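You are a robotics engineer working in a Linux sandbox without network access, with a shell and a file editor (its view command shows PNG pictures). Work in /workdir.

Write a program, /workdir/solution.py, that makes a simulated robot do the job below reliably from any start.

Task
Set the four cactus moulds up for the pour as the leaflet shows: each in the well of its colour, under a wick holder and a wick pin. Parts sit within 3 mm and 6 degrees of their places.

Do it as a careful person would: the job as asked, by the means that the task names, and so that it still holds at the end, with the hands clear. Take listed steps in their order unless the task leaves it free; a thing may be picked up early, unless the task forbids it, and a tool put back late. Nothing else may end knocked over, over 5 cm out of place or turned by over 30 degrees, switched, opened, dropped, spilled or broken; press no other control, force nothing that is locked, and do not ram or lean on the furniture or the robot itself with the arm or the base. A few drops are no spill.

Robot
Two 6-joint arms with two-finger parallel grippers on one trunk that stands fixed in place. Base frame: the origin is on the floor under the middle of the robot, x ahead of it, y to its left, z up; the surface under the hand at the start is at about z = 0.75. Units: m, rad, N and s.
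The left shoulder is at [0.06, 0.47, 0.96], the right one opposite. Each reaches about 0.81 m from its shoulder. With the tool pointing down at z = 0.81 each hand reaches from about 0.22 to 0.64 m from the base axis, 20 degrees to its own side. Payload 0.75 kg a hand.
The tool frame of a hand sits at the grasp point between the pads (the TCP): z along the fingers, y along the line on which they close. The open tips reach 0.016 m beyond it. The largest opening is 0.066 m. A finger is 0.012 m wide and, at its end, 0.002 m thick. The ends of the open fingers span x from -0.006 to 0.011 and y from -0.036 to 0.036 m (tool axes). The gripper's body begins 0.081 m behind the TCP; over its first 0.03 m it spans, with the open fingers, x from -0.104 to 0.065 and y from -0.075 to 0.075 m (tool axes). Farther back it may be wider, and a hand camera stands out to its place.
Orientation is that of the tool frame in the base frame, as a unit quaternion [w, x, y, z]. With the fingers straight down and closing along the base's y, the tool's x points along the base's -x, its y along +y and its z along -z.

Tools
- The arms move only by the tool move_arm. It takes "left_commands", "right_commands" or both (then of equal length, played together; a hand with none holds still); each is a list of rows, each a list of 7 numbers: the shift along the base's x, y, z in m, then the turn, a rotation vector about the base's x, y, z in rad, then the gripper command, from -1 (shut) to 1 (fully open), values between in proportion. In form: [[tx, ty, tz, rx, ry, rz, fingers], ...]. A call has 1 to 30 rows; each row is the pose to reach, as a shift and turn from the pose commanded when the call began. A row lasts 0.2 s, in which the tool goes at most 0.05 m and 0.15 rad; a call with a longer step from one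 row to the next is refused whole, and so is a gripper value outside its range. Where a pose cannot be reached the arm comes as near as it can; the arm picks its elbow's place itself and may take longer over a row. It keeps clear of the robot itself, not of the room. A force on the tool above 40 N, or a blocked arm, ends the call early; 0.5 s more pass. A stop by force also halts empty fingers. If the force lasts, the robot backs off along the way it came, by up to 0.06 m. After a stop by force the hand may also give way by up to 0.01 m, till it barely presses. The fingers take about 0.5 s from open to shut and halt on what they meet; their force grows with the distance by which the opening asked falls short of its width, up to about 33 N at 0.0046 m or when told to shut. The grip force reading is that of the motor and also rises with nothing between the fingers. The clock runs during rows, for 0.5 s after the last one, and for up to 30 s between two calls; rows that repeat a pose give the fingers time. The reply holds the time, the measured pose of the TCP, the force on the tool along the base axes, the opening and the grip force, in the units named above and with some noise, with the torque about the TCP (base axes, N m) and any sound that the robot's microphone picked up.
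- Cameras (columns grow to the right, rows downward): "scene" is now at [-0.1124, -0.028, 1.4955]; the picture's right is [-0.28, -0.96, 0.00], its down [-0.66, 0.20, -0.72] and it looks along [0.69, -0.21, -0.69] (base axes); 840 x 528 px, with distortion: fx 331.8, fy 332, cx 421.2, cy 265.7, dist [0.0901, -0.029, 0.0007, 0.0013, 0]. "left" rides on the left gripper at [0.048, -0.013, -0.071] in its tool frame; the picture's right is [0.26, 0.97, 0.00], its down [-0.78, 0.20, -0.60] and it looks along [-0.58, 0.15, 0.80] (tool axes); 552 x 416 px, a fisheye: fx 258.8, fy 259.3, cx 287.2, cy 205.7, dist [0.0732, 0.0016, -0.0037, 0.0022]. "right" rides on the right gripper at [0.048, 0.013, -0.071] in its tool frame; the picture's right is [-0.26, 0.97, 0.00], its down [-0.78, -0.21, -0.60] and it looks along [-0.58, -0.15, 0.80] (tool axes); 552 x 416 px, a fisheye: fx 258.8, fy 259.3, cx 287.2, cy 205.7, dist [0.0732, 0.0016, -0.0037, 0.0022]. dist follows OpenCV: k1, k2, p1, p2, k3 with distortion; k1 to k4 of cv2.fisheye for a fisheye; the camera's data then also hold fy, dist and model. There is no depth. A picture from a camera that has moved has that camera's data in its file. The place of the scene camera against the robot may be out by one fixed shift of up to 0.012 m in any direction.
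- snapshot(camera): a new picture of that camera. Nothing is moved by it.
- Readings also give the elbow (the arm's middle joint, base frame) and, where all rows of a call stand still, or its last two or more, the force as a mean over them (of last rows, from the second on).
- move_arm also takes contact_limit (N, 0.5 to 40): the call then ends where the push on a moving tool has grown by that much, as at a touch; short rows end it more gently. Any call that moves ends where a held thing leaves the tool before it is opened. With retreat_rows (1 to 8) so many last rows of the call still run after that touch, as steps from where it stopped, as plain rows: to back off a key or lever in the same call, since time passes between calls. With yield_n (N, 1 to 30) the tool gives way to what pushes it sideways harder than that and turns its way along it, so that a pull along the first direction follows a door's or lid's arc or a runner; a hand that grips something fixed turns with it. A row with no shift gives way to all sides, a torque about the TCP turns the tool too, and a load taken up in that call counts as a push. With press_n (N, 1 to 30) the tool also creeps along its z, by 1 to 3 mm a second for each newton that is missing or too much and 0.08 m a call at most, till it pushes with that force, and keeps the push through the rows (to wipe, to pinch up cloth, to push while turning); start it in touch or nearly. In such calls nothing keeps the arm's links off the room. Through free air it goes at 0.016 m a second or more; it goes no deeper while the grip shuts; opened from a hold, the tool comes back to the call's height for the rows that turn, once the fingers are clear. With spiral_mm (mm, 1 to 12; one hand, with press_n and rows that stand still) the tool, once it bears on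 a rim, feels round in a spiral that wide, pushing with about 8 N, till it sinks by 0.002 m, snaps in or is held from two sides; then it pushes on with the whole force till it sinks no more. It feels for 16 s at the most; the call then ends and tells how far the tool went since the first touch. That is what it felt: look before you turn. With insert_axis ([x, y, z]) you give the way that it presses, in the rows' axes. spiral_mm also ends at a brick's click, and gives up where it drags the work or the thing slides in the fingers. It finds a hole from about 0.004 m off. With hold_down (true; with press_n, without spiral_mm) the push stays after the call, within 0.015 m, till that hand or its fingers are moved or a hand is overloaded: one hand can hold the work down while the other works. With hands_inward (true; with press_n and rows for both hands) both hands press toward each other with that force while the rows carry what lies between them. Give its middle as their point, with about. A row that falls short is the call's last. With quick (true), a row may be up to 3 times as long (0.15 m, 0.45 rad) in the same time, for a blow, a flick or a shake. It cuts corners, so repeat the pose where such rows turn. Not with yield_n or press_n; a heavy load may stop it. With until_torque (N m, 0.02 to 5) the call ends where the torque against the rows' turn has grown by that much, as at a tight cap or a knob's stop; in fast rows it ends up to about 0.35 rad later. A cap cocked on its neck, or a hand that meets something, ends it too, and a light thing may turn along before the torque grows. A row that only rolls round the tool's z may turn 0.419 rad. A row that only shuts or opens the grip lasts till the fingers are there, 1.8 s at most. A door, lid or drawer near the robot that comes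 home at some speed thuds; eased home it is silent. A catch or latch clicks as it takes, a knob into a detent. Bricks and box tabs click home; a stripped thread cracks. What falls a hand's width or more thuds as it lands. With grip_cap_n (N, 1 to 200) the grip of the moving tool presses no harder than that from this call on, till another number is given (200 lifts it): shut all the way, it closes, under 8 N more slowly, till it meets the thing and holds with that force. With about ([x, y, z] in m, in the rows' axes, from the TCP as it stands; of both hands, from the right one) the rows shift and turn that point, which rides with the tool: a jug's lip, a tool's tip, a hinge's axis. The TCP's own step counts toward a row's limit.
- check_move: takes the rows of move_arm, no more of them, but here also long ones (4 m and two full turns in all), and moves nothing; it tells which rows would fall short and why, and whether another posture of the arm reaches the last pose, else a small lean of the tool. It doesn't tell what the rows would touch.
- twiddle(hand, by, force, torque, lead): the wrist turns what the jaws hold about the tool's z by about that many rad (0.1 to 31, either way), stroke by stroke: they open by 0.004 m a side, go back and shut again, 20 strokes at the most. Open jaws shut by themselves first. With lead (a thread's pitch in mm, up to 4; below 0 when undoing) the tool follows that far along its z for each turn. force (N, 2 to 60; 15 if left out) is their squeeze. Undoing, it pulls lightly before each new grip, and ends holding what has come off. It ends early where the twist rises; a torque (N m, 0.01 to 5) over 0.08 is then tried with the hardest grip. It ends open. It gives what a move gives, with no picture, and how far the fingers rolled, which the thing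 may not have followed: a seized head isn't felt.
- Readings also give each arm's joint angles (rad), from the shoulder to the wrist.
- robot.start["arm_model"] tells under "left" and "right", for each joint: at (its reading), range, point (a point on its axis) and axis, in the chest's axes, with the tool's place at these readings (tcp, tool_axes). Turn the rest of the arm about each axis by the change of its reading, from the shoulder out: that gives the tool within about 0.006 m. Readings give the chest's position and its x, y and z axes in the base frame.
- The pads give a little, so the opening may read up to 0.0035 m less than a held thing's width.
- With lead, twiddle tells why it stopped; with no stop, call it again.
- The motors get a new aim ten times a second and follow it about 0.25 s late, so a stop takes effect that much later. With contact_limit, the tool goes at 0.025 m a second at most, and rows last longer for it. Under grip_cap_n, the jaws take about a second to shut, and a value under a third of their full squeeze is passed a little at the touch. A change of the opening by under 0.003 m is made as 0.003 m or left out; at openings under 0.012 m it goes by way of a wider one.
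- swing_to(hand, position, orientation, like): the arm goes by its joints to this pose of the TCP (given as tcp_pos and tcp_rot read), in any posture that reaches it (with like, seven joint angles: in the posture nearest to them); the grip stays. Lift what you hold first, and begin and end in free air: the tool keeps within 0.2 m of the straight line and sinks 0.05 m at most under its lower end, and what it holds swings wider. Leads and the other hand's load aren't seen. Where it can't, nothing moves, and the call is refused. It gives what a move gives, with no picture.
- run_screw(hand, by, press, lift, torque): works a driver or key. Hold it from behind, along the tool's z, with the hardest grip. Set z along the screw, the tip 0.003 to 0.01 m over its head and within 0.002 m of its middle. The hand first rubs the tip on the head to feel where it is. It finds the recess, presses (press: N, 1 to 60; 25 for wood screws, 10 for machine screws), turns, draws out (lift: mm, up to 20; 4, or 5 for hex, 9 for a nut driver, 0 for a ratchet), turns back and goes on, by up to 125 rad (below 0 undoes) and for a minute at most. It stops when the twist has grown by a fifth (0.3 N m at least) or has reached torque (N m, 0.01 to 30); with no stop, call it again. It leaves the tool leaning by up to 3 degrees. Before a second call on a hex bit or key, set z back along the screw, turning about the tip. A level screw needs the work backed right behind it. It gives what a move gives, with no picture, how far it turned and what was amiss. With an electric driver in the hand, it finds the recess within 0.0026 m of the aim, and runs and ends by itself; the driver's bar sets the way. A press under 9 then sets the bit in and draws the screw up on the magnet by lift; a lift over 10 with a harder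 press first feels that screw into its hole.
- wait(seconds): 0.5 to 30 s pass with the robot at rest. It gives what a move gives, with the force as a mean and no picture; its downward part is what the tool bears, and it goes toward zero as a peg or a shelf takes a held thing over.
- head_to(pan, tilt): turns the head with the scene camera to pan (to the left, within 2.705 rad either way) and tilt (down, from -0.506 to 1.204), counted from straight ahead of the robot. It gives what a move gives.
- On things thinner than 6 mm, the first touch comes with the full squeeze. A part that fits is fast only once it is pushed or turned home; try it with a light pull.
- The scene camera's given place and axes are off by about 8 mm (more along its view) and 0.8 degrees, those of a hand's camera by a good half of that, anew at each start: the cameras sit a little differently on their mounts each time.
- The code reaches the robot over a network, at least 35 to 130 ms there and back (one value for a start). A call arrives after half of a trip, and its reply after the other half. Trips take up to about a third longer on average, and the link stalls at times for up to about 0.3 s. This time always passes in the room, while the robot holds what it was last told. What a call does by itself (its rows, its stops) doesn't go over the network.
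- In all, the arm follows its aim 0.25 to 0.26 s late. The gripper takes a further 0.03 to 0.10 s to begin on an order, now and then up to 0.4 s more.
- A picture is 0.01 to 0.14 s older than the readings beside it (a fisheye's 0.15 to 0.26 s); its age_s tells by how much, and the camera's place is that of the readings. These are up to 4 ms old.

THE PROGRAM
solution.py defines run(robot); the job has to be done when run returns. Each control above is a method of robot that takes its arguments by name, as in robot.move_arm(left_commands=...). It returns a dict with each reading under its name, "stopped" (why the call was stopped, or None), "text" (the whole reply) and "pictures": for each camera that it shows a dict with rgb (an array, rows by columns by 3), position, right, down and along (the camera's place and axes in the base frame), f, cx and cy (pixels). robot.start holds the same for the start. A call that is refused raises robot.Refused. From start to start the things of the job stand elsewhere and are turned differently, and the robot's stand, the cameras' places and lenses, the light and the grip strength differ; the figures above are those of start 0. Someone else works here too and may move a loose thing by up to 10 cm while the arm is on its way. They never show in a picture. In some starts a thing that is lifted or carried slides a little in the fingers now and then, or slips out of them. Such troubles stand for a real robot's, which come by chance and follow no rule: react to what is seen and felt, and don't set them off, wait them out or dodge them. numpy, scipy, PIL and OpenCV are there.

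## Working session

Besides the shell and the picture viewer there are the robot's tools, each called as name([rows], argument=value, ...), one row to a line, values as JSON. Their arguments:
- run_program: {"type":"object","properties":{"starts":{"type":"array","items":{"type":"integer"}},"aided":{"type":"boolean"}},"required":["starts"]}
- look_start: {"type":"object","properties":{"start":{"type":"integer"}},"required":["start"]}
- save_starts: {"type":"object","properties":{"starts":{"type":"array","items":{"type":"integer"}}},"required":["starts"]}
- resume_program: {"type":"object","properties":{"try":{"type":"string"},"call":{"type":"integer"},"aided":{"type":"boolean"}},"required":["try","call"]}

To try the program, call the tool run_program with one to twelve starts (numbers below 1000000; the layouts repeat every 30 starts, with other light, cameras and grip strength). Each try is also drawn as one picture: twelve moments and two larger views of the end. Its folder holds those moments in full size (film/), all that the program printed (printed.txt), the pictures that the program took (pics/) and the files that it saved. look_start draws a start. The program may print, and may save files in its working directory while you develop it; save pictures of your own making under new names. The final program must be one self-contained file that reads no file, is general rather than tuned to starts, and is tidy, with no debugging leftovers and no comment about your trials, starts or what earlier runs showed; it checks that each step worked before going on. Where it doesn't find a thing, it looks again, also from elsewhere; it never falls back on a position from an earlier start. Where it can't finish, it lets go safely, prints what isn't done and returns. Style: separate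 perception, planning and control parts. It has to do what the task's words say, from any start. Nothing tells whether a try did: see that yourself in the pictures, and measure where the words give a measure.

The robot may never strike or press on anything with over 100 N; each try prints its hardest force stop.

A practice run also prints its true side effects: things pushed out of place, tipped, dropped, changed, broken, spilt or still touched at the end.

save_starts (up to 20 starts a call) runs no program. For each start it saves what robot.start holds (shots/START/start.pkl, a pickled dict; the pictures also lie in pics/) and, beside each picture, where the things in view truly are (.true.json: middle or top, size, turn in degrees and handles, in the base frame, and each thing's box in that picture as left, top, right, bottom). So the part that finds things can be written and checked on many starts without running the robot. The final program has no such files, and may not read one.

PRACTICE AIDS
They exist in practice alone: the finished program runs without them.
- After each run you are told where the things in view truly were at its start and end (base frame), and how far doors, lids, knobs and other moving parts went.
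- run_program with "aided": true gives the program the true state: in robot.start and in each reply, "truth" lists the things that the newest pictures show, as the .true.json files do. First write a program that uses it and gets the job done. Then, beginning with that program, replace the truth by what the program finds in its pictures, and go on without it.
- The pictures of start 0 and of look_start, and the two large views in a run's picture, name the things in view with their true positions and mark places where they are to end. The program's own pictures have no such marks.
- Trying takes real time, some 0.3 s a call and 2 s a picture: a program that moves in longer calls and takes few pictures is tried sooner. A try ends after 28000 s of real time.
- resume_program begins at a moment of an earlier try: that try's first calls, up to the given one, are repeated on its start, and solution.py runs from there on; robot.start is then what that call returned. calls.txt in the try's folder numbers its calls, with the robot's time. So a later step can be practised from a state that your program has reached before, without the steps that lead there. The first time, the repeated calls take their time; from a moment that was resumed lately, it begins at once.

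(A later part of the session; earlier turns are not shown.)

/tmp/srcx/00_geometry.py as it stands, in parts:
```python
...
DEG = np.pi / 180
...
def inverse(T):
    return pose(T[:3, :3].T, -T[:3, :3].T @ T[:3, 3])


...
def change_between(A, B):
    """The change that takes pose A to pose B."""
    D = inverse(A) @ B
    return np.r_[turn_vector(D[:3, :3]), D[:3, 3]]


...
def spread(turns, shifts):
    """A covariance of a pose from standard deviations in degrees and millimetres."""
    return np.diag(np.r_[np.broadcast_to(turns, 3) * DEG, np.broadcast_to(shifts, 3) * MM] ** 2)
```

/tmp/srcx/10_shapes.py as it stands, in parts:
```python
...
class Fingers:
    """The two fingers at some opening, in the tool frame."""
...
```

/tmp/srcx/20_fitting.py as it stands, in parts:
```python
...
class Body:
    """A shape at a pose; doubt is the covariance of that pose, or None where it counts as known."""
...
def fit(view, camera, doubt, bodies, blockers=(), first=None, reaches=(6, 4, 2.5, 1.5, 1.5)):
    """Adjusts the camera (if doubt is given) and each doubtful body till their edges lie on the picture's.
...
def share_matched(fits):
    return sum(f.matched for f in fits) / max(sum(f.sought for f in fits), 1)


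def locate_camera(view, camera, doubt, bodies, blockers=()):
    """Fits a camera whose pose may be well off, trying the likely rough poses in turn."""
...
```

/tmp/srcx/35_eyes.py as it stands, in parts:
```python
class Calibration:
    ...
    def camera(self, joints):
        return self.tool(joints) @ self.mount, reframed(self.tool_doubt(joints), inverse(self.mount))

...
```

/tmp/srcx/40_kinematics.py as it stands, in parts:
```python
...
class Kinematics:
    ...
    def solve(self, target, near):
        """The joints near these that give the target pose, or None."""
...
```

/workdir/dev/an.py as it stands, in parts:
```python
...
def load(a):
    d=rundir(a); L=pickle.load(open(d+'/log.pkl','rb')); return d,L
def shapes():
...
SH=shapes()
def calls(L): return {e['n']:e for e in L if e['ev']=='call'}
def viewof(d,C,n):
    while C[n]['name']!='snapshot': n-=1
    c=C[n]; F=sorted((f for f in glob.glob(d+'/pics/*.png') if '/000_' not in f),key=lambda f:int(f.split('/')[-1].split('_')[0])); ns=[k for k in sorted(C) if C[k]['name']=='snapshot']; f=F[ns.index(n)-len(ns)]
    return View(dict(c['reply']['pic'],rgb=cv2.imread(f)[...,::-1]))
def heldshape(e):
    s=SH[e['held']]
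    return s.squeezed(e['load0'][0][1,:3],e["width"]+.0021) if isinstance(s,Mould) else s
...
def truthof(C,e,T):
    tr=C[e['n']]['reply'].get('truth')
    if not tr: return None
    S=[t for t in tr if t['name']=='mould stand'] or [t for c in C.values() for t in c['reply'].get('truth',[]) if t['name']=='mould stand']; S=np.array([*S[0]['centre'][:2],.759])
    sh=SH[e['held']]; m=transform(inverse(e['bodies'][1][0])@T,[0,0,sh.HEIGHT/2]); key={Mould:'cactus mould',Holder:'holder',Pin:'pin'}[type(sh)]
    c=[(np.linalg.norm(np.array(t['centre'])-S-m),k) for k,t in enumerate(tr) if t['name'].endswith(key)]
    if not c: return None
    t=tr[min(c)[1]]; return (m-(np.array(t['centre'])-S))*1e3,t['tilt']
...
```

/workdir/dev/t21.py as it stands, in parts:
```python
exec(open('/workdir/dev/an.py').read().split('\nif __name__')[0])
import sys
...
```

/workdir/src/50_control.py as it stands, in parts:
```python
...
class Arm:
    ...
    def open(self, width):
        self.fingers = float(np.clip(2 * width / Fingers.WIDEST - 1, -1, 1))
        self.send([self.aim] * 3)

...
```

```bash
cd /workdir; export OMP_NUM_THREADS=1; python3 dev/an.py show 036_start728 212 236 | cut -c1-200; echo; python3 dev/an.py show 036_start721 228 272 | cut -c1-170; echo;  python3 dev/an.py show 036_start772 246 280 | cut -c1-170
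```

```text
213  mv r   F [-2.0 -0.4 -28.5] err [-0.2 1.1 0.7] 0.2° w 30.0 F [0.5 -0.3 0.6]
214 look [0.0 -0.1 -0.0] 0.1° board:100 stand:100 
215  mv r g F [0.1 -0.9 -17.7] err [-1.5 -0.2 -0.9] 0.4° w 30.0 F [-0.3 -0.1 0.8]
216 look [0.0 0.0 -0.4] 0.0° board:97 stand:68 
217 shut w 13.7 f 17.0
218 look [-0.1 -0.0 0.1] 0.0° board:93 stand:70 load:91 dload [0.1 0.2 -0.4 1.1 0.1 -0.2] togoal [1.5 -330.2 4.1] tilt 0.3 E[0.5 -0.2 -0.4] t0
219  mv r g   [0.0 0.0 23.0] err [1.0 0.4 0.5] 0.1° w 13.7 F [-0.6 -0.1 -2.5]
220 look [-0.2 -0.1 0.1] 0.1° board:94 stand:100 load:91 dload [-0.2 0.0 0.0 0.0 -0.0 -0.0] togoal [2.0 -330.0 27.6] tilt 0.2 E[-0.0 -0.0 0.1] t0
220 # set_down 
--- place [-140.1 10.0 0.3]
221  mv r   F [0.0 0.0 43.7] err [0.8 0.0 0.1] 0.1° w 13.7 F [0.7 1.1 -2.6]
222  mv r   F [-143.2 219.6 -0.1] err [-0.7 0.3 1.2] 0.4° w 13.7 F [-2.3 -5.1 0.1]
223  mv r   F [0.7 -0.3 -58.6] err [-0.5 1.2 1.1] 0.3° w 13.7 F [0.2 0.8 2.1]
224 look [-0.1 -0.8 0.8] 0.5° board:83 load:86 dload [-0.1 0.0 0.0 0.0 -0.0 -0.0] togoal [-0.5 0.4 23.8] tilt 0.4 E[-0.6 -0.6 0.6] t0
225  mv r g F [0.6 -0.5 -11.3] err [-0.6 0.4 0.1] 0.1° w 13.7 F [-0.2 0.2 2.0]
226 look [1.2 -4.0 2.8] 1.2° board:68 load:93 dload [0.0 0.0 -0.0 0.0 0.0 0.0] togoal [0.5 -3.5 15.4] tilt 0.8 E[1.4 -4.5 4.2] t0
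227  mv r g F [-0.6 3.6 -11.9] err [1.8 0.4 4.3] 0.2° w 13.7 F [-3.1 -5.1 8.4]
228 look [-0.1 -0.2 0.1] 0.5° board:36 load:92 dload [0.0 -0.0 -0.0 0.0 0.0 0.0] togoal [1.7 0.2 7.9] tilt 0.2 E[0.5 -4.7 3.6] t1
229  mv r g   [0.0 0.0 8.1] err [-0.3 1.3 -0.9] 0.2° w 13.7 F [0.9 1.2 -1.1]
230 LOOK FAILED
231 LOOK FAILED
231 MISHAP the right camera doesn't show the kit where it should be
231 # recover 
232  mv r g   [0.0 0.0 9.5] err [-0.1 -0.4 -0.6] 0.3° w 13.7 F [0.7 0.0 -2.5]
233 swing_to None
234  mv r   F [0.0 0.0 61.2] err [-0.6 0.5 -2.1] 0.3° w 13.7 F [0.0 0.3 -1.7]
235  mv r   F [-23.8 -479.0 175.0] err [-2.2 1.2 -3.5] 1.2° w 13.7 F [-1.9 0.0 -0.9]
236  mv r   F [2.2 -1.2 3.5] err [0.4 -0.6 -1.1] 0.2° w 13.7 F [-1.6 0.7 -1.9]

229 look [0.1 -0.3 -0.1] 0.0° board:100 stand:87 
230 shut w 13.5 f 20.2
231 look [0.1 0.2 -0.1] 0.0° board:95 stand:91 load:94 dload [-0.1 0.0 -0.3 0.2 -0.0 0.2] togoal [0.4 -330.9 4.2] tilt 0.1 E[0.4 0.1 -0.3] t0
232  mv r g   [0.0 0.0 23.0] err [1.2 0.5 -0.5] 0.2° w 13.5 F [0.2 0.5 -2.5]
233 look [-0.1 0.0 0.2] 0.1° board:94 stand:97 load:92 dload [0.0 -0.0 -0.0 -0.0 -0.0 0.0] togoal [1.5 -330.4 26.7] tilt 0.2 E[-0.5 -0.4 0.2] t0
233 # set_down 
--- place [-140.0 10.2 0.2]
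234  mv r   F [0.0 0.0 44.0] err [0.4 0.0 -0.3] 0.3° w 13.5 F [0.0 0.7 -2.0]
235  mv r   F [-142.1 220.3 0.3] err [-0.8 1.4 1.1] 0.4° w 13.5 F [-1.8 -4.0 -0.2]
236  mv r   F [0.8 -1.4 -57.9] err [-0.4 2.6 0.7] 0.1° w 13.5 F [0.0 1.1 0.4]
237 LOOK FAILED
238 look [0.0 -0.5 0.4] 0.6° board:63 stand:73 load:82 dload [-0.1 0.1 0.0 0.0 -0.0 -0.1] togoal [-0.7 1.6 23.0] tilt 0.5 E[-0.7 -0.1 0.8] t0
239  mv r g F [0.4 -2.0 -10.5] err [-0.3 0.5 -0.7] 0.3° w 13.5 F [0.6 0.2 1.5]
240 LOOK FAILED
241 look [0.5 -7.5 1.5] 0.5° board:72 load:85 dload [-0.0 0.0 -0.0 0.0 0.0 -0.0] togoal [-0.1 -7.2 13.3] tilt 0.3 E[-0.1 -8.0 2.0] t0
242  mv r g F [-0.2 7.0 -9.8] err [1.9 1.1 2.0] 0.1° w 13.5 F [-2.1 -3.6 4.1]
243 look [-0.3 -1.7 -0.1] 0.2° board:68 load:90 dload [0.0 0.0 -0.0 0.0 0.0 0.0] togoal [1.3 -0.9 5.4] tilt 0.3 E[-0.7 -8.7 1.1] t0
245  mv r g F [0.0 0.0 30.0] err [-0.1 1.5 -0.8] 0.2° w 20.5 F [1.2 0.5 -2.2]
246 LOOK FAILED
247 look [0.8 -0.7 -1.1] 1.1° board:95 stand:39 
===== ('Holder', 'pink')
--- pick H0 left [327.3 -56.7 759.0] lean 16
248  mv r   F [-28.3 -463.7 224.2] err [-7.7 3.1 -1.1] 1.1° w 20.5 F [-0.3 0.8 -1.7]
249  mv r   F [7.7 -3.1 1.1] err [0.9 -0.2 -0.4] 0.6° w 20.5 F [-1.7 1.1 -1.0]
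250 swing_to None
252  mv l   F [25.4 -577.6 -206.0] err [0.1 -0.2 3.7] 0.2° w 57.7 F [-1.8 4.0 0.9]
254 look [0.9 2.0 -0.4] 1.0° board:65 stand:93 H0:6 
254 MISHAP a part isn't where it was
254 # recover 
255  mv l g   [0.0 0.0 30.0] err [-0.6 -1.8 -0.2] 0.2° w 28.9 F [-0.6 -0.9 -1.7]
256 swing_to None
258 look [0.3 -0.0 0.0] 0.2° board:71 stand:88 P0:6 
===== ('Holder', 'pink')
258 # search 
259  mv l   F [-12.3 46.1 41.2] err [1.1 -0.0 -0.1] 0.4° w 65.8 F [2.0 -3.6 -0.9]
261 look [0.6 0.1 -0.2] 0.2° board:72 stand:95 P0:21 
261 # examine 
262  mv l   F [13.9 -18.0 -52.5] err [-0.1 -1.9 -1.7] 0.5° w 65.8 F [-0.7 3.4 0.0]
264 look [0.2 -0.2 -0.1] 0.3° board:79 stand:92 
265  mv l   F [-30.4 -5.8 3.0] err [-0.0 -2.0 0.9] 0.5° w 65.8 F [-0.8 4.5 0.9]
266  mv l   F [0.0 2.0 -5.3] err [-1.0 -0.6 -0.4] 0.5° w 65.8 F [2.0 -3.3 -0.1]
268 look [0.2 -0.6 0.5] 0.3° board:100 stand:94 Mpi:52 
268 find H0 True [327.8 -48.7 759.0][-0.0 0.0 10.0]
--- pick H0 left [327.8 -48.7 759.0] lean 16
269  mv l   F [27.9 -9.3 -21.1] err [-0.2 1.8 -1.7] 0.4° w 65.8 F [1.3 -3.2 0.8]
271 look [0.1 -0.3 -0.5] 0.4° board:100 stand:94 Mpu:56 
272  mv l   F [0.1 -1.7 -24.9] err [2.1 0.2 0.8] 0.1° w 28.9 F [0.1 0.0 0.0]
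273 look [-0.4 -0.3 -0.3] 0.1° board:73 stand:83 

247  mv r g   [0.0 0.0 10.7] err [-0.0 2.5 1.5] 0.2° w 13.5 F [1.0 1.2 -2.9]
248 look [0.1 -2.7 -1.2] 0.7° board:100 load:78 dload [-0.0 -0.0 0.0 -0.0 -0.0 -0.0] togoal [0.5 -0.3 16.3] tilt 0.2 E[0.3 -17.0 1.0] t1
249  mv r g F [-0.5 0.3 -5.3] err [-0.3 1.7 0.2] 0.2° w 13.5 F [0.3 0.9 1.9]
250 look [-0.3 -1.0 0.4] 0.4° board:92 load:79 dload [0.1 -0.0 -0.0 0.0 0.0 0.0] togoal [-0.5 0.8 11.6] tilt 0.3 E[-0.7 -16.9 1.3] t1
251  mv r g   [0.6 -0.7 -9.6] err [-0.7 1.1 2.4] 0.4° w 13.5 F [-1.2 -1.7 10.9]
252 look [-0.1 -1.0 -0.4] 0.3° board:100 load:83 dload [0.1 0.0 -0.0 -0.0 0.0 -0.0] togoal [-0.9 0.1 4.0] tilt 0.2 E[-0.0 -17.7 0.7] t1
254  mv r g F [0.0 0.0 30.0] err [0.5 4.0 -0.1] 0.1° w 20.5 F [1.3 1.2 -2.2]
255 look [-0.1 -1.6 -0.7] 0.3° board:45 stand:12 
===== ('Holder', 'pink')
--- pick H2 left [306.7 -1.7 759.0] lean 7
257  mv r   F [-9.0 -519.0 223.3] err [-14.9 8.3 -0.5] 0.8° w 20.5 F [-1.3 0.4 -2.1]
258  mv r   F [14.9 -8.3 0.5] err [-1.3 -0.1 -0.8] 0.2° w 20.5 F [-2.3 -0.1 -1.7]
259 swing_to None
261  mv l   F [20.7 -528.4 -205.1] err [2.3 -1.0 3.2] 0.1° w 58.2 F [-1.7 4.2 -0.5]
262  mv l   F [-2.3 1.0 -3.2] err [0.3 -1.3 2.2] 0.1° w 58.2 F [0.4 -1.6 0.0]
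264 look [0.0 0.5 0.3] 0.6° board:83 stand:99 Mpu:46 H2:8 
264 MISHAP a part isn't where it was
264 # recover 
265  mv l g   [0.0 0.0 30.0] err [-1.2 -0.5 0.1] 0.4° w 28.3 F [0.5 -0.3 -2.4]
266 swing_to None
268 look [0.5 0.3 0.1] 0.4° board:78 stand:88 H1:8 P0:21 P1:50 
===== ('Holder', 'pink')
268 # search 
269  mv l   F [-5.2 35.3 46.9] err [0.6 0.4 -1.1] 0.4° w 66.0 F [2.1 -5.0 -1.1]
271 look [0.7 0.2 -0.1] 0.2° board:62 stand:91 P0:13 
271 # examine 
272  mv l   F [10.3 -4.3 -55.2] err [0.9 1.4 -1.0] 0.3° w 66.0 F [-1.0 -0.7 1.8]
274 look [-0.4 -0.5 0.2] 0.2° board:54 stand:94 Mpu:58 H1:16 P0:15 
275  mv l   F [0.0 0.0 4.7] err [0.4 0.7 -0.3] 0.1° w 66.0 F [1.8 -3.1 -1.4]
276  mv l   F [-20.1 -7.5 0.3] err [-0.2 0.4 0.2] 0.6° w 66.0 F [-1.1 4.1 0.4]
278 look [-0.3 -1.5 0.9] 0.3° board:100 stand:91 
278 find H2 True [306.7 14.4 759.0][0.0 0.0 10.0]
--- pick H2 left [306.7 14.4 759.0] lean 8
279  mv l   F [12.8 -5.9 -31.1] err [1.6 -1.7 1.0] 0.4° w 66.0 F [2.6 -3.7 -0.8]
281 look [0.1 -0.3 0.3] 0.5° board:75 stand:98 Mpu:50 Mye:35 
```

```bash
cd /workdir; export OMP_NUM_THREADS=1; python3 dev/an.py pics 036_start728 2 1.4 224 226 228 230; python3 dev/an.py show 036_start772 232 247 | cut -c1-170
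```

```text
233 look [0.4 -1.4 1.2] 0.4° board:50 load:83 dload [0.1 0.1 -0.0 -0.0 0.0 -0.0] togoal [2.9 0.5 7.5] tilt 0.6 E[1.7 -6.2 4.2] t1
234  mv r g   [0.0 0.0 8.5] err [0.5 1.4 1.8] 0.2° w 13.5 F [-0.1 0.6 -2.2]
235 LOOK FAILED
236 look [-0.6 -3.1 -1.0] 0.6° board:80 stand:58 load:81 dload [-0.0 0.0 -0.0 -0.0 -0.0 -0.0] togoal [2.8 -1.3 16.8] tilt 0.5 E[0.6 -9.0 2.5] t1
237  mv r g F [-2.7 1.4 -5.8] err [0.1 0.4 0.3] 0.4° w 13.5 F [-1.9 -4.1 0.6]
238 look [0.0 -3.2 -1.1] 0.4° board:91 load:79 dload [0.0 0.0 -0.0 0.0 0.0 -0.0] togoal [0.2 -2.7 10.1] tilt 0.2 E[0.0 -11.4 1.8] t1
239  mv r g   [-0.2 2.8 -8.1] err [0.4 1.4 2.8] 0.3° w 13.5 F [-2.0 -6.1 4.8]
240 look [0.1 -2.2 0.8] 0.3° board:91 load:83 dload [0.1 0.0 -0.0 -0.0 0.0 0.0] togoal [0.5 -0.7 5.6] tilt 0.4 E[0.3 -12.4 2.3] t1
241  mv r g   [0.0 0.0 10.4] err [0.3 3.2 2.4] 0.4° w 13.5 F [2.5 4.1 -1.6]
242 look [0.2 -1.8 -0.3] 0.3° board:93 load:78 dload [-0.0 0.0 0.0 -0.0 -0.0 -0.1] togoal [1.0 0.8 18.0] tilt 0.6 E[0.8 -14.0 1.7] t1
243  mv r g F [-1.0 -0.6 -7.0] err [0.4 0.5 2.5] 0.2° w 13.5 F [-2.0 -3.0 0.9]
244 look [0.0 -1.0 -0.0] 0.0° board:100 load:75 dload [0.0 -0.0 -0.0 0.0 0.0 0.0] togoal [0.5 -0.5 13.5] tilt 0.2 E[0.3 -14.2 2.2] t1
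245  mv r g   [-0.4 0.6 -11.5] err [0.7 1.3 3.0] 0.2° w 13.5 F [-2.9 -5.5 5.5]
246 look [-0.3 -1.3 0.4] 0.3° board:85 load:83 dload [0.0 0.0 -0.0 0.0 0.0 0.0] togoal [0.5 0.0 5.3] tilt 0.3 E[0.3 -14.7 2.1] t1
247  mv r g   [0.0 0.0 10.7] err [-0.0 2.5 1.5] 0.2° w 13.5 F [1.0 1.2 -2.9]
248 look [0.1 -2.7 -1.2] 0.7° board:100 load:78 dload [-0.0 -0.0 0.0 -0.0 -0.0 -0.0] togoal [0.5 -0.3 16.3] tilt 0.2 E[0.3 -17.0 1.0] t1
```

View /workdir/v/a.png

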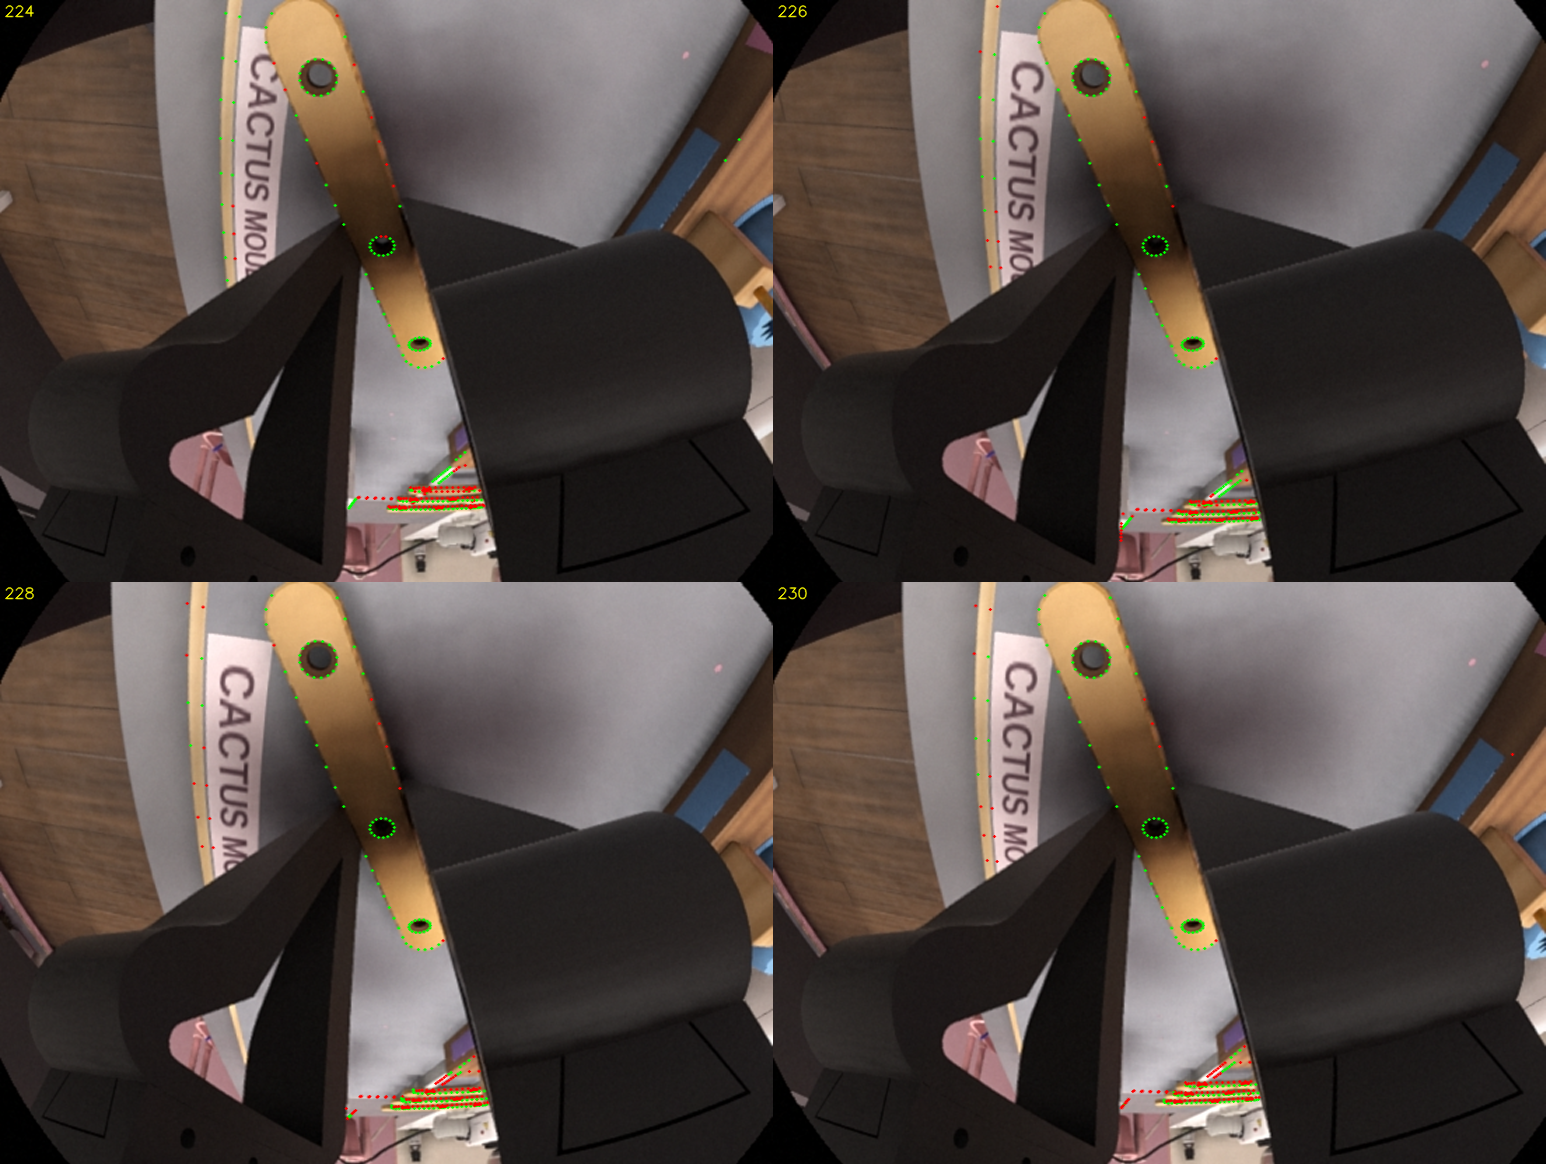

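```bash
cd /workdir; export OMP_NUM_THREADS=1; sed -n '/def _look/,/^Eyes.look/p' dev/hook.py | head -50; for r in 722 746 726 734 742; do python3 dev/an.py show 036_start$r | awk '/Holder., .pink/{c++} c==1' | grep -E "^---|look|LOOK" | sed -n '8,16p' | cut -c1-150 | sed 's/dload \[[^]]*\]//'; echo; done
```

```text
177 look [1.0 0.4 -0.4] 0.2° board:100 stand:82 Mpi:46 load:87  togoal [0.3 0.3 22.3] tilt 0.4 E[0.2 -0.4 0.9] t0
179 look [0.2 -0.1 -0.0] 0.1° stand:81 Mpi:46 load:95  togoal [-0.7 -0.8 11.6] tilt 0.1 E[0.2 0.5 0.2] t1
181 look [-0.0 0.1 0.1] 0.0° stand:73 Mpi:50 load:95  togoal [-0.3 0.7 4.8] tilt 0.2 E[-0.4 -0.0 0.4] t1
184 look [0.1 0.1 -0.0] 0.1° board:100 stand:93 

221 LOOK FAILED
222 look [0.9 0.9 -0.2] 1.0° board:54 stand:81 Mpu:7 load:82  togoal [-0.2 0.4 23.1] tilt 0.6 E[0.8 0.6 0.7] t0
224 look [0.2 0.0 0.0] 0.2° board:53 stand:92 load:86  togoal [0.7 -0.0 14.7] tilt 0.2 E[0.8 1.2 0.4] t1
226 look [-0.1 0.0 0.2] 0.1° board:47 stand:96 load:93  togoal [0.2 -1.1 5.6] tilt 0.4 E[1.2 1.1 0.2] t1
229 look [-0.4 0.2 0.1] 0.3° board:23 stand:73 Mpu:5 

237 look [-0.1 0.0 0.1] 0.1° board:94 stand:97 load:79  E[-0.3 0.0 0.0] t0
--- place [-108.4 41.8 0.2]
241 look [0.3 -0.2 -0.1] 0.7° board:60 stand:75 load:80  togoal [-1.0 0.3 22.0] tilt 0.7 E[-0.3 0.1 0.8] t0
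243 look [-0.1 0.0 -0.1] 0.1° board:70 stand:84 load:87  togoal [0.1 0.8 12.7] tilt 0.1 E[-0.3 -0.4 0.5] t0
245 look [0.1 0.1 -0.1] 0.1° board:70 stand:86 load:89  togoal [-0.1 1.0 4.2] tilt 0.2 E[-0.5 0.8 -0.1] t0
248 look [0.1 -0.0 -0.0] 0.3° board:72 stand:91 Mpu:44 

236 look [0.5 0.0 0.5] 0.3° board:96 stand:85 Mpu:44 load:87  togoal [0.8 0.2 34.1] tilt 0.2 E[-0.1 0.1 0.6] t0
238 look [0.3 0.2 -0.3] 0.1° board:93 stand:84 Mpu:20 load:86  togoal [0.2 0.0 16.9] tilt 0.1 E[0.3 0.0 0.4] t0
240 look [0.1 -0.0 -0.2] 0.0° board:93 stand:85 Mpu:20 load:82  togoal [0.2 0.3 14.6] tilt 0.1 E[0.3 0.2 0.1] t0
242 look [0.2 -0.0 0.2] 0.1° board:90 stand:82 Mpu:31 load:86  togoal [-0.1 -0.2 7.5] tilt 0.4 E[1.0 -0.2 0.0] t0
244 look [0.2 -0.0 -0.3] 0.1° board:63 stand:83 Mpu:36 load:84  togoal [0.2 0.2 5.4] tilt 0.5 E[0.3 0.2 -0.1] t0
246 look [0.1 0.1 -0.0] 0.1° board:100 stand:88 Mpu:51 load:83  togoal [0.4 2.3 34.2] tilt 0.7 E[0.5 0.2 -0.3] t0
248 look [-0.1 -0.1 0.1] 0.1° board:100 stand:88 Mpu:18 load:89  togoal [-1.8 -0.3 18.6] tilt 0.0 E[0.3 -0.3 0.1] t0
250 look [-0.0 0.1 -0.1] 0.1° board:86 stand:87 Mpu:25 load:83  togoal [-0.5 0.8 15.5] tilt 0.1 E[0.6 -0.2 -0.0] t0
252 look [0.2 -0.1 0.1] 0.1° board:80 stand:85 Mpu:36 load:80  togoal [0.1 -0.5 6.2] tilt 0.3 E[0.2 -0.5 -0.3] t0

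206 look [-0.2 -0.6 0.1] 0.6° board:88 stand:65 load:88  togoal [-1.2 -1.6 21.1] tilt 0.9 E[-1.0 0.0 0.7] t1
208 look [-0.1 -0.5 0.0] 0.2° board:69 load:92  togoal [-0.6 -0.5 12.3] tilt 0.2 E[-0.4 0.1 0.9] t0
210 look [0.5 -5.2 1.4] 0.3° board:85 load:89  togoal [0.1 -5.0 6.1] tilt 0.4 E[0.2 -5.4 1.7] t0
213 look [-0.2 5.6 -0.3] 1.1° board:30 stand:80 
```

```bash
cd /workdir; cat dev/hook.py | sed -n 1,150p | grep -n "" | sed -n '1,110p' | cut -c1-200
```

```text
1:
2:
3:# ---- development hook
4:import pickle, time, traceback
5:_LOG = []
6:_run = run
7:
8:
9:class _Spy:
10:    def __init__(self, robot):
11:        self._robot, self.start, self.Refused, self.n, self.truth = robot, robot.start, robot.Refused, 0, None
12:
13:    def __getattr__(self, name):
14:        f = getattr(self._robot, name)
15:
16:        def call(**kw):
17:            r = f(**kw)
18:            self.n += 1
19:            e = {k: v for k, v in r.items() if k not in ("pictures", "arm_model")}
20:            if name == "snapshot":
21:                e["pic"] = {k: v for k, v in r["pictures"][kw["camera"]].items() if k != "rgb"}
22:            _LOG.append(dict(ev="call", n=self.n, name=name, kw=kw, reply=e))
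23:            return r
24:        return call
25:
26:
27:def _state(b):
28:    return None if b is None else (None if b.at is None else b.at.copy(), None if b.doubt is None else b.doubt.copy())
29:
30:
31:def _wrap(cls, name, before=None, after=None):
32:    f = getattr(cls, name)
33:
34:    def g(self, *a, **k):
35:        e = dict(ev=name, n0=_SPY.n)
36:        if before:
37:            e.update(before(self, *a, **k))
38:        _LOG.append(e)
39:        t = time.process_time()
40:        try:
41:            r = f(self, *a, **k)
42:        except Exception as x:
43:            e["error"] = repr(x)
44:            if not isinstance(x, Mishap) and not hasattr(x, "noted"):
45:                x.noted = True
46:                _LOG.append(dict(ev="mishap", n=_SPY.n, text=traceback.format_exc()[-900:]))
47:            raise
48:        finally:
49:            e["n"], e["cpu"] = _SPY.n, time.process_time() - t
50:        if after:
51:            e.update(after(self, r, *a, **k))
52:        return r
53:    g.__name__ = name
54:    setattr(cls, name, g)
55:
56:
57:def _all(scene):
58:    return [scene.board, scene.stand] + scene.parts
59:
60:
61:def _scene(s):
62:    B = _all(s)
63:    return dict(bodies=[_state(b) for b in B], lost=[B.index(b) for b in s.lost], seated={(k.kind.__name__, k.colour): B.index(b) for k, b in s.seated.items()})
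64:
65:
66:def _pre_look(self, arm, *a, **k):
67:    c = arm.calibration
68:    return dict(side=arm.side, joints=arm.joints.copy(), width=arm.width, mount=c.mount.copy(), prior=c.camera(arm.joints), bodies0=[_state(b) for b in _all(self.scene)],
69:                lost=[_all(self.scene).index(b) for b in self.scene.lost], load0=_state(arm.load), squash=arm.load and getattr(arm.load.shape, 'points', None), held=_all(self.scene).index(arm.load.
70:
71:
72:def _post_look(self, r, arm, *a, **k):
73:    B = _all(self.scene)
74:    return dict(camera=r and r.camera, tool=arm.tool, bodies=[_state(b) for b in B], load=_state(arm.load), cal=arm.calibration.state.copy(), bias=arm.load and arm.load.bias,
75:                shares=r and {(B.index(b) if b in B else "load"): s for b, s in r.shares.items()})
76:
77:
78:_wrap(Eyes, "look", _pre_look, _post_look)
79:_wrap(Arm, "follow", lambda s, tools, gently=False, free=True: dict(side=s.side, start=s.tool, target=list(tools)[-1], gently=gently, free=free, q0=s.joints.copy()),
80:      lambda s, r, *a, **k: dict(tool=s.tool, aim=s.aim.copy(), corr=s.softness.correction.copy(), drag=s.softness.way.copy(), q=s.joints.copy()))
81:_wrap(Job, "pick", lambda s, part, leg: dict(side=leg.arm.side, part=_all(s.scene).index(part), at=part.at.copy(), grasp=leg.grasp, opening=leg.opening))
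82:_wrap(Job, "place", lambda s, arm, where, *a, **k: dict(side=arm.side, goal=where()))
83:_wrap(Job, "advance", lambda s, seat: dict(seat=(seat.kind.__name__, seat.colour)))
84:_wrap(Scene, "hints", lambda s, part, *a: dict(part=_all(s).index(part)), lambda s, r, *a: dict(points=r))
85:_wrap(Scene, "find", lambda s, part, *a, **k: dict(part=_all(s).index(part), state=_scene(s)), lambda s, r, part, *a, **k: dict(found=part not in s.lost, at=_state(part)))
86:_wrap(Scene, "accept", lambda s, part: dict(part=_all(s).index(part), at=inverse(s.stand.at) @ part.at), lambda s, r, part: dict(ok=r))
87:_wrap(Job, "recover")
88:_wrap(Job, "prepare")
89:_wrap(Job, "set_down")
90:_wrap(Job, "park")
91:_wrap(Job, "examine", lambda s, part, point: dict(point=point))
92:_wrap(Job, "calibrate")
93:_wrap(Job, "inspect")
94:_wrap(Job, "search")
95:_wrap(Eyes, "survey", None, lambda s, r: dict(ok=r is not None, camera=r and r.camera, head=s.head, bodies=[_state(b) for b in _all(s.scene)]))
96:_wrap(Eyes, "find_mount", None, lambda s, r, arm, view: dict(ok=r, mount=arm.calibration.mount))
97:_mishap_init = Mishap.__init__
98:
99:
100:def _noted(self, *a):
101:    _LOG.append(dict(ev="mishap", n=_SPY.n, text=a[0]))
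102:    _mishap_init(self, *a)
103:
104:
105:Mishap.__init__ = _noted
106:
107:
108:def run(robot):
109:    global _SPY
110:    _SPY = _Spy(robot)
```

```bash
cd /workdir; export OMP_NUM_THREADS=1; sed -n '/^def bodies_of\|^def view_of\|^def pics\|^def getview\|^def picture/,/^$/p' dev/an.py | head -60; grep -n "^def " dev/an.py
```

```text
def pics(a,ns,cols=2,scale=1.5,out='v/a.png',raw=False):
    d,L=load(a); C=calls(L); ims=[]
    for n in ns:
        e=[e for e in L if e['ev']=='look' and e['n']==n]
        ims.append(drawlook(d,C,e[0],scale) if e and not raw else dots(viewof(d,C,n),[],scale))
    mont(ims,'/workdir/'+out,cols,1,ns)
if __name__=='__main__':
    a=sys.argv
    if a[1]=='show': show(a[2],*map(int,a[3:]))
    if a[1] in('pics','raw'): pics(a[2],list(map(int,a[5:])),int(a[3]),float(a[4]),raw=a[1]=='raw')
4:def rundir(a): return sorted(glob.glob(f'/workdir/runs/{a}*'))[0]
5:def load(a):
7:def shapes():
10:def calls(L): return {e['n']:e for e in L if e['ev']=='call'}
11:def viewof(d,C,n):
15:def heldshape(e):
18:def drawlook(d,C,e,scale=1.5):
23:def f1(v): return '['+' '.join('%.1f'%x for x in np.ravel(v))+']'
24:def truthof(C,e,T):
32:def show(a,n0=0,n1=1e9):
67:def pics(a,ns,cols=2,scale=1.5,out='v/a.png',raw=False):
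```

```bash
cd /workdir; export OMP_NUM_THREADS=1; sed -n 7,31p dev/an.py; ls runs | cut -c1-3 | sort | uniq -c | tail -12 | tr '\n' ' '
```

```text
def shapes():
    s=Scene(); return [b.shape for b in [s.board,s.stand]+s.parts]
SH=shapes()
def calls(L): return {e['n']:e for e in L if e['ev']=='call'}
def viewof(d,C,n):
    while C[n]['name']!='snapshot': n-=1
    c=C[n]; F=sorted((f for f in glob.glob(d+'/pics/*.png') if '/000_' not in f),key=lambda f:int(f.split('/')[-1].split('_')[0])); ns=[k for k in sorted(C) if C[k]['name']=='snapshot']; f=F[ns.index(n)-len(ns)]
    return View(dict(c['reply']['pic'],rgb=cv2.imread(f)[...,::-1]))
def heldshape(e):
    s=SH[e['held']]
    return s.squeezed(e['load0'][0][1,:3],e["width"]+.0021) if isinstance(s,Mould) else s
def drawlook(d,C,e,scale=1.5):
    v=viewof(d,C,e['n']); cam=e['camera'] if e.get('camera') is not None else e['prior'][0]
    B=[Body(s,b[0]) for k,(s,b) in enumerate(zip(SH,e['bodies'])) if b[0] is not None and k not in e.get('lost',())]; tool=cam@inverse(e['mount'])
    if e['load']: B.append(Body(heldshape(e),tool@(e['bias'] if e.get('bias') is not None else np.eye(4))@e['load'][0]))
    return overlay(v,cam,B,[Body(Fingers(e['width']),tool)],scale)
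def f1(v): return '['+' '.join('%.1f'%x for x in np.ravel(v))+']'
def truthof(C,e,T):
    tr=C[e['n']]['reply'].get('truth')
    if not tr: return None
    S=[t for t in tr if t['name']=='mould stand'] or [t for c in C.values() for t in c['reply'].get('truth',[]) if t['name']=='mould stand']; S=np.array([*S[0]['centre'][:2],.759])
    sh=SH[e['held']]; m=transform(inverse(e['bodies'][1][0])@T,[0,0,sh.HEIGHT/2]); key={Mould:'cactus mould',Holder:'holder',Pin:'pin'}[type(sh)]
    c=[(np.linalg.norm(np.array(t['centre'])-S-m),k) for k,t in enumerate(tr) if t['name'].endswith(key)]
    if not c: return None
    t=tr[min(c)[1]]; return (m-(np.array(t['centre'])-S))*1e3,t['tilt']
      4 025       8 026       4 027       6 028       2 029       4 030       4 031      12 032       4 033      12 034       6 035       8 036 
```

```bash
cd /workdir; export OMP_NUM_THREADS=1; cat > dev/t22.py <<'EOF'
# looks in which the wide search was tried: counts before and after
exec(open('/workdir/dev/an.py').read().split('\nif __name__')[0])
rows=[]
for d in sorted(sum((glob.glob('/workdir/runs/'+a+'*') for a in sys.argv[1:]),[])):
    if not os.path.exists(d+'/log.pkl'): continue
    L=pickle.load(open(d+'/log.pkl','rb')); C=calls(L)
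    for e in L:
        if e['ev']!='look': continue
        cam,doubt=e['prior']
        if e.get('camera') is not None:
            ch=change_between(cam,e['camera']); 
            if np.sqrt(ch@np.linalg.solve(doubt,ch))<3.2: continue
        v=viewof(d,C,e['n'])
        B=[Body(s,b[0],b[1]) for k,(s,b) in enumerate(zip(SH,e['bodies0'])) if b[0] is not None and k not in e['lost']]
        fingers=Body(Fingers(e['width']),inverse(e['mount'])); riders=[fingers]+([Body(heldshape(e),fingers.at@e['load0'][0])] if e['load0'] else [])
        r=fit(v,cam,doubt,B,riders); m,s=sum(o.matched for o in r.bodies),sum(o.sought for o in r.bodies)
        if m/max(s,1)>=0.68 or s<=30: continue
        w=locate_camera(v,cam,doubt+spread(0.7,3),B,riders); wm,ws=sum(o.matched for o in w.bodies),sum(o.sought for o in w.bodies)
        acc=share_matched(w.bodies)>share_matched(r.bodies)+0.05 and share_matched(w.bodies[:2])>share_matched(r.bodies[:2])-0.15
        E=''
        if e['load0']:
            t0=truthof(C,e,r.camera@inverse(e['mount'])@e['load0'][0]); t1=truthof(C,e,w.camera@inverse(e['mount'])@e['load0'][0])
            if t0: E='E %.1f -> %.1f'%(np.linalg.norm(t0[0]),np.linalg.norm(t1[0]))
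        c=change_between(r.camera,w.camera)
        print(d[-12:].replace('start',''),e['n'],e['side'][0],'%3.0f/%3.0f -> %3.0f/%3.0f'%(m,s,wm,ws),'ACC' if acc else '   ','%.1fmm %.1f°'%(np.linalg.norm(c[3:])*1e3,np.linalg.norm(c[:3])/DEG),E,'FAILED' if e.get('camera') is None else '',flush=True)
EOF
(python3 dev/t22.py 036 035 028 030 031 > /tmp/w1.txt 2>&1 &) ; python3 dev/t22.py 032 034 033 > /tmp/w2.txt 2>&1; sleep 20; wc -l /tmp/w1.txt /tmp/w2.txt; cat /tmp/w2.txt | cut -c1-90| head -70
```

```text
  41 /tmp/w1.txt
  56 /tmp/w2.txt
  97 total
032_510 26 l 190/293 -> 225/294 ACC 0.5mm 0.3° E 1.1 -> 1.0 
032_512 209 l  59/112 ->  74/120 ACC 0.9mm 0.6° E 1.4 -> 0.4 
033_544 103 r  41/ 68 ->  47/ 67 ACC 1.4mm 0.3° E 1.4 -> 0.6 
033_544 203 r  28/229 -> 215/265 ACC 7.8mm 1.7° E 9.7 -> 0.6 
033_544 303 r 140/622 -> 131/614     5.1mm 1.1° E 31.8 -> 35.5 FAILED
033_544 304 r 143/624 -> 141/621     5.0mm 0.7° E 31.9 -> 33.3 FAILED
033_544 307 r 153/625 -> 162/668     7.3mm 0.9° E 31.8 -> 30.7 FAILED
033_544 444 r 268/904 -> 276/903     1.1mm 0.1° E 66.7 -> 66.8 FAILED
033_544 445 r 263/907 -> 262/901     0.6mm 0.2° E 66.7 -> 66.5 FAILED
033_544 448 r 272/915 -> 282/915     0.5mm 0.2° E 67.3 -> 67.0 FAILED
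033_550 174 r  29/294 ->  45/328     10.5mm 1.5° E 49.2 -> 38.9 FAILED
033_550 175 r  34/300 ->  43/308     6.8mm 1.5° E 48.2 -> 42.5 FAILED
033_550 178 r  34/341 ->  57/341 ACC 7.6mm 0.8° E 48.5 -> 42.1 FAILED
033_550 371 r 101/345 -> 264/347 ACC 11.3mm 1.1° E 11.3 -> 0.9 
033_550 390 r 443/825 -> 594/811 ACC 9.3mm 0.9°  
033_550 404 r 200/499 -> 437/532 ACC 7.7mm 1.0°  
033_550 409 r 198/443 -> 373/449 ACC 10.0mm 0.6°  
033_550 414 r 112/780 -> 582/763 ACC 7.6mm 0.5°  
033_550 418 r 182/784 -> 642/813 ACC 8.8mm 0.7°  
033_550 422 r 508/788 -> 626/784 ACC 2.7mm 0.4°  
033_550 427 r 182/325 -> 268/336 ACC 8.9mm 0.5°  
033_550 445 r 187/651 -> 568/672 ACC 5.1mm 0.5°  
033_550 487 r 117/293 -> 224/284 ACC 2.4mm 0.6°  
033_550 495 l 280/498 -> 414/498 ACC 1.5mm 0.2°  
033_550 500 l 369/725 -> 588/716 ACC 1.8mm 0.4°  
033_550 510 r  51/265 -> 202/264 ACC 5.1mm 0.5°  
033_550 568 l 121/287 -> 208/283 ACC 3.3mm 0.7°  
033_550 596 r 295/447 -> 338/461 ACC 2.7mm 1.0°  
033_550 718 r 149/554 -> 184/523 ACC 6.6mm 0.9° E 43.2 -> 39.0 FAILED
033_550 719 r 159/547 -> 183/530 ACC 7.3mm 1.4° E 43.2 -> 39.7 FAILED
033_550 722 r 163/550 -> 156/476     12.5mm 2.5° E 42.7 -> 34.9 FAILED
033_565 60 r  59/ 88 ->  70/ 90 ACC 0.9mm 0.4° E 0.8 -> 1.2 
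033_565 201 r  40/263 ->  40/266     3.9mm 1.5° E 87.2 -> 86.5 FAILED
033_565 202 r  39/261 ->  39/266     5.8mm 1.5° E 87.0 -> 84.2 FAILED
033_565 205 r  54/282 ->  58/286     2.7mm 0.2° E 86.3 -> 87.0 FAILED
033_565 358 r 135/412 -> 149/405     2.5mm 0.5° E 31.2 -> 31.7 FAILED
033_565 359 r 137/411 -> 144/423     4.3mm 0.6° E 31.2 -> 30.6 FAILED
033_565 362 r 150/420 -> 166/460     5.4mm 1.0° E 30.5 -> 30.0 FAILED
033_565 417 r 143/815 -> 137/788     4.3mm 2.1° E 40.8 -> 34.5 FAILED
033_565 418 r 143/816 -> 151/814     5.6mm 1.5° E 40.9 -> 36.1 FAILED
033_565 421 r 156/820 -> 166/811     4.8mm 2.0° E 40.4 -> 36.8 FAILED
033_567 137 r  50/327 ->  46/348     11.5mm 1.5° E 76.5 -> 71.2 FAILED
033_567 138 r  52/336 ->  48/343     10.4mm 1.3° E 76.8 -> 71.3 FAILED
033_567 141 r  79/392 ->  78/402     3.0mm 0.5° E 77.5 -> 76.7 FAILED
033_567 359 r 130/593 -> 122/582     1.6mm 0.2° E 51.2 -> 50.6 FAILED
033_567 360 r 116/596 -> 126/581     3.5mm 0.4° E 51.5 -> 50.0 FAILED
033_567 363 r 127/600 -> 131/577     3.3mm 0.4° E 51.3 -> 49.7 FAILED
033_567 547 r  79/647 ->  81/653     3.9mm 1.6° E 33.6 -> 29.1 FAILED
033_567 548 r  61/645 ->  78/570     6.7mm 2.1° E 34.2 -> 35.9 FAILED
033_567 551 r  86/646 ->  97/615     7.6mm 1.1° E 33.9 -> 29.9 FAILED
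034_602 181 l 122/228 -> 137/217 ACC 1.1mm 0.9°  
034_602 183 l  46/103 ->  58/102 ACC 1.2mm 0.9° E 1.0 -> 1.2 
034_622 23 l  86/210 -> 130/210 ACC 4.1mm 0.3° E 3.5 -> 1.1 
034_625 121 r  45/ 72 ->  51/ 73 ACC 1.6mm 0.4° E 0.8 -> 0.7 
034_627 23 r  94/140 -> 103/140 ACC 2.2mm 0.8° E 0.3 -> 1.7 
034_627 423 r  80/124 ->  84/117 ACC 1.5mm 0.5°  
```

```bash
sleep 45; cat /tmp/w1.txt | cut -c1-90 | head -60
```

```text
028_330 23 l 189/302 -> 229/301 ACC 0.4mm 0.2° E 0.9 -> 0.7 
030_334 189 r  18/ 34 ->  22/ 30 ACC 3.2mm 0.5° E 3.0 -> 3.7 
030_334 192 r 137/230 -> 150/223 ACC 2.3mm 0.5°  
031_304 73 r  31/ 55 ->  31/ 49 ACC 3.4mm 1.4° E 1.3 -> 4.7 
031_312 417 r  17/ 40 ->  19/ 40     0.6mm 0.5° E 7.2 -> 6.9 FAILED
031_312 418 r  17/ 40 ->  17/ 40     0.7mm 0.7° E 7.3 -> 6.9 FAILED
031_312 428 r  20/ 43 ->  24/ 43 ACC 1.1mm 0.6° E 5.3 -> 5.5 
035_617 369 r  79/117 ->  93/112 ACC 5.9mm 1.1° E 1.4 -> 5.3 
035_698 265 l  33/ 55 ->  40/ 56 ACC 1.9mm 0.6° E 0.7 -> 1.8 
036_721 237 r  22/ 50 ->  19/ 50     3.8mm 0.2° E 1.1 -> 3.7 FAILED
036_721 240 r  16/ 39 ->  27/ 44 ACC 2.5mm 0.2° E 1.5 -> 3.4 FAILED
036_721 246 r 114/177 -> 149/175 ACC 3.9mm 1.6°  FAILED
036_721 254 l 169/289 -> 248/282 ACC 0.4mm 0.1°  
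036_728 226 r  25/ 41 ->  27/ 39 ACC 4.0mm 0.3° E 2.2 -> 5.5 
036_728 228 r  15/ 35 ->  20/ 37 ACC 0.4mm 0.2° E 6.1 -> 6.1 
036_728 230 r  14/ 40 ->  15/ 41     1.7mm 0.2° E 5.7 -> 5.6 FAILED
036_728 231 r  10/ 41 ->  17/ 38 ACC 1.0mm 0.6° E 4.6 -> 5.1 FAILED
036_728 270 r  10/ 41 ->  16/ 40 ACC 1.8mm 0.3° E 5.3 -> 6.4 
036_728 272 r  16/ 41 ->  19/ 41 ACC 0.6mm 0.2° E 6.6 -> 6.6 FAILED
036_728 275 r  16/ 36 ->  20/ 35 ACC 1.7mm 0.8° E 7.5 -> 8.4 FAILED
036_728 278 r  10/ 42 ->  12/ 39 ACC 0.5mm 0.1° E 9.0 -> 8.6 FAILED
036_728 281 r  17/ 41 ->  18/ 41     0.9mm 0.2° E 7.3 -> 7.0 FAILED
036_728 282 r  18/ 41 ->  23/ 41 ACC 0.4mm 0.1° E 7.9 -> 7.7 FAILED
036_728 316 r  16/ 40 ->  21/ 38 ACC 1.2mm 0.1° E 5.2 -> 6.2 
036_728 318 r  20/ 38 ->  22/ 38 ACC 2.3mm 0.4° E 6.8 -> 8.1 
036_728 320 r  17/ 42 ->  19/ 42     0.8mm 0.2° E 7.4 -> 6.9 FAILED
036_728 321 r  11/ 42 ->  18/ 40 ACC 0.6mm 0.5° E 8.4 -> 8.4 FAILED
036_728 355 r  23/ 41 ->  27/ 38 ACC 1.8mm 0.1° E 3.9 -> 5.4 
036_728 357 r  15/ 35 ->  19/ 38 ACC 0.5mm 0.4° E 7.8 -> 7.7 FAILED
036_728 358 r  14/ 38 ->  15/ 37     0.4mm 0.1° E 6.7 -> 6.6 FAILED
036_728 392 r  50/100 ->  60/100 ACC 1.2mm 0.3° E 0.8 -> 1.8 
036_742 24 l 183/275 -> 194/273     0.5mm 0.2° E 0.7 -> 1.3 
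036_742 210 r  21/ 39 ->  32/ 39 ACC 3.5mm 0.4° E 1.0 -> 4.0 
036_742 213 r 125/191 -> 144/189 ACC 4.5mm 0.6°  
036_746 76 l  56/ 85 ->  63/ 87 ACC 1.1mm 0.5° E 2.0 -> 2.4 
036_746 221 r  52/106 ->  60/106 ACC 2.1mm 0.5° E 0.7 -> 1.5 FAILED
036_772 231 r  16/ 36 ->  21/ 36 ACC 4.6mm 0.4° E 2.0 -> 5.8 
036_772 235 r  19/ 49 ->  21/ 42 ACC 3.5mm 0.6° E 7.0 -> 9.0 FAILED
036_772 240 r  16/ 34 ->  21/ 35 ACC 2.1mm 0.3° E 12.1 -> 13.9 
036_772 248 r  16/ 38 ->  26/ 41 ACC 3.7mm 1.1° E 13.9 -> 17.1 
036_772 250 r  19/ 38 ->  23/ 38 ACC 1.0mm 0.3° E 16.5 -> 17.2 
```

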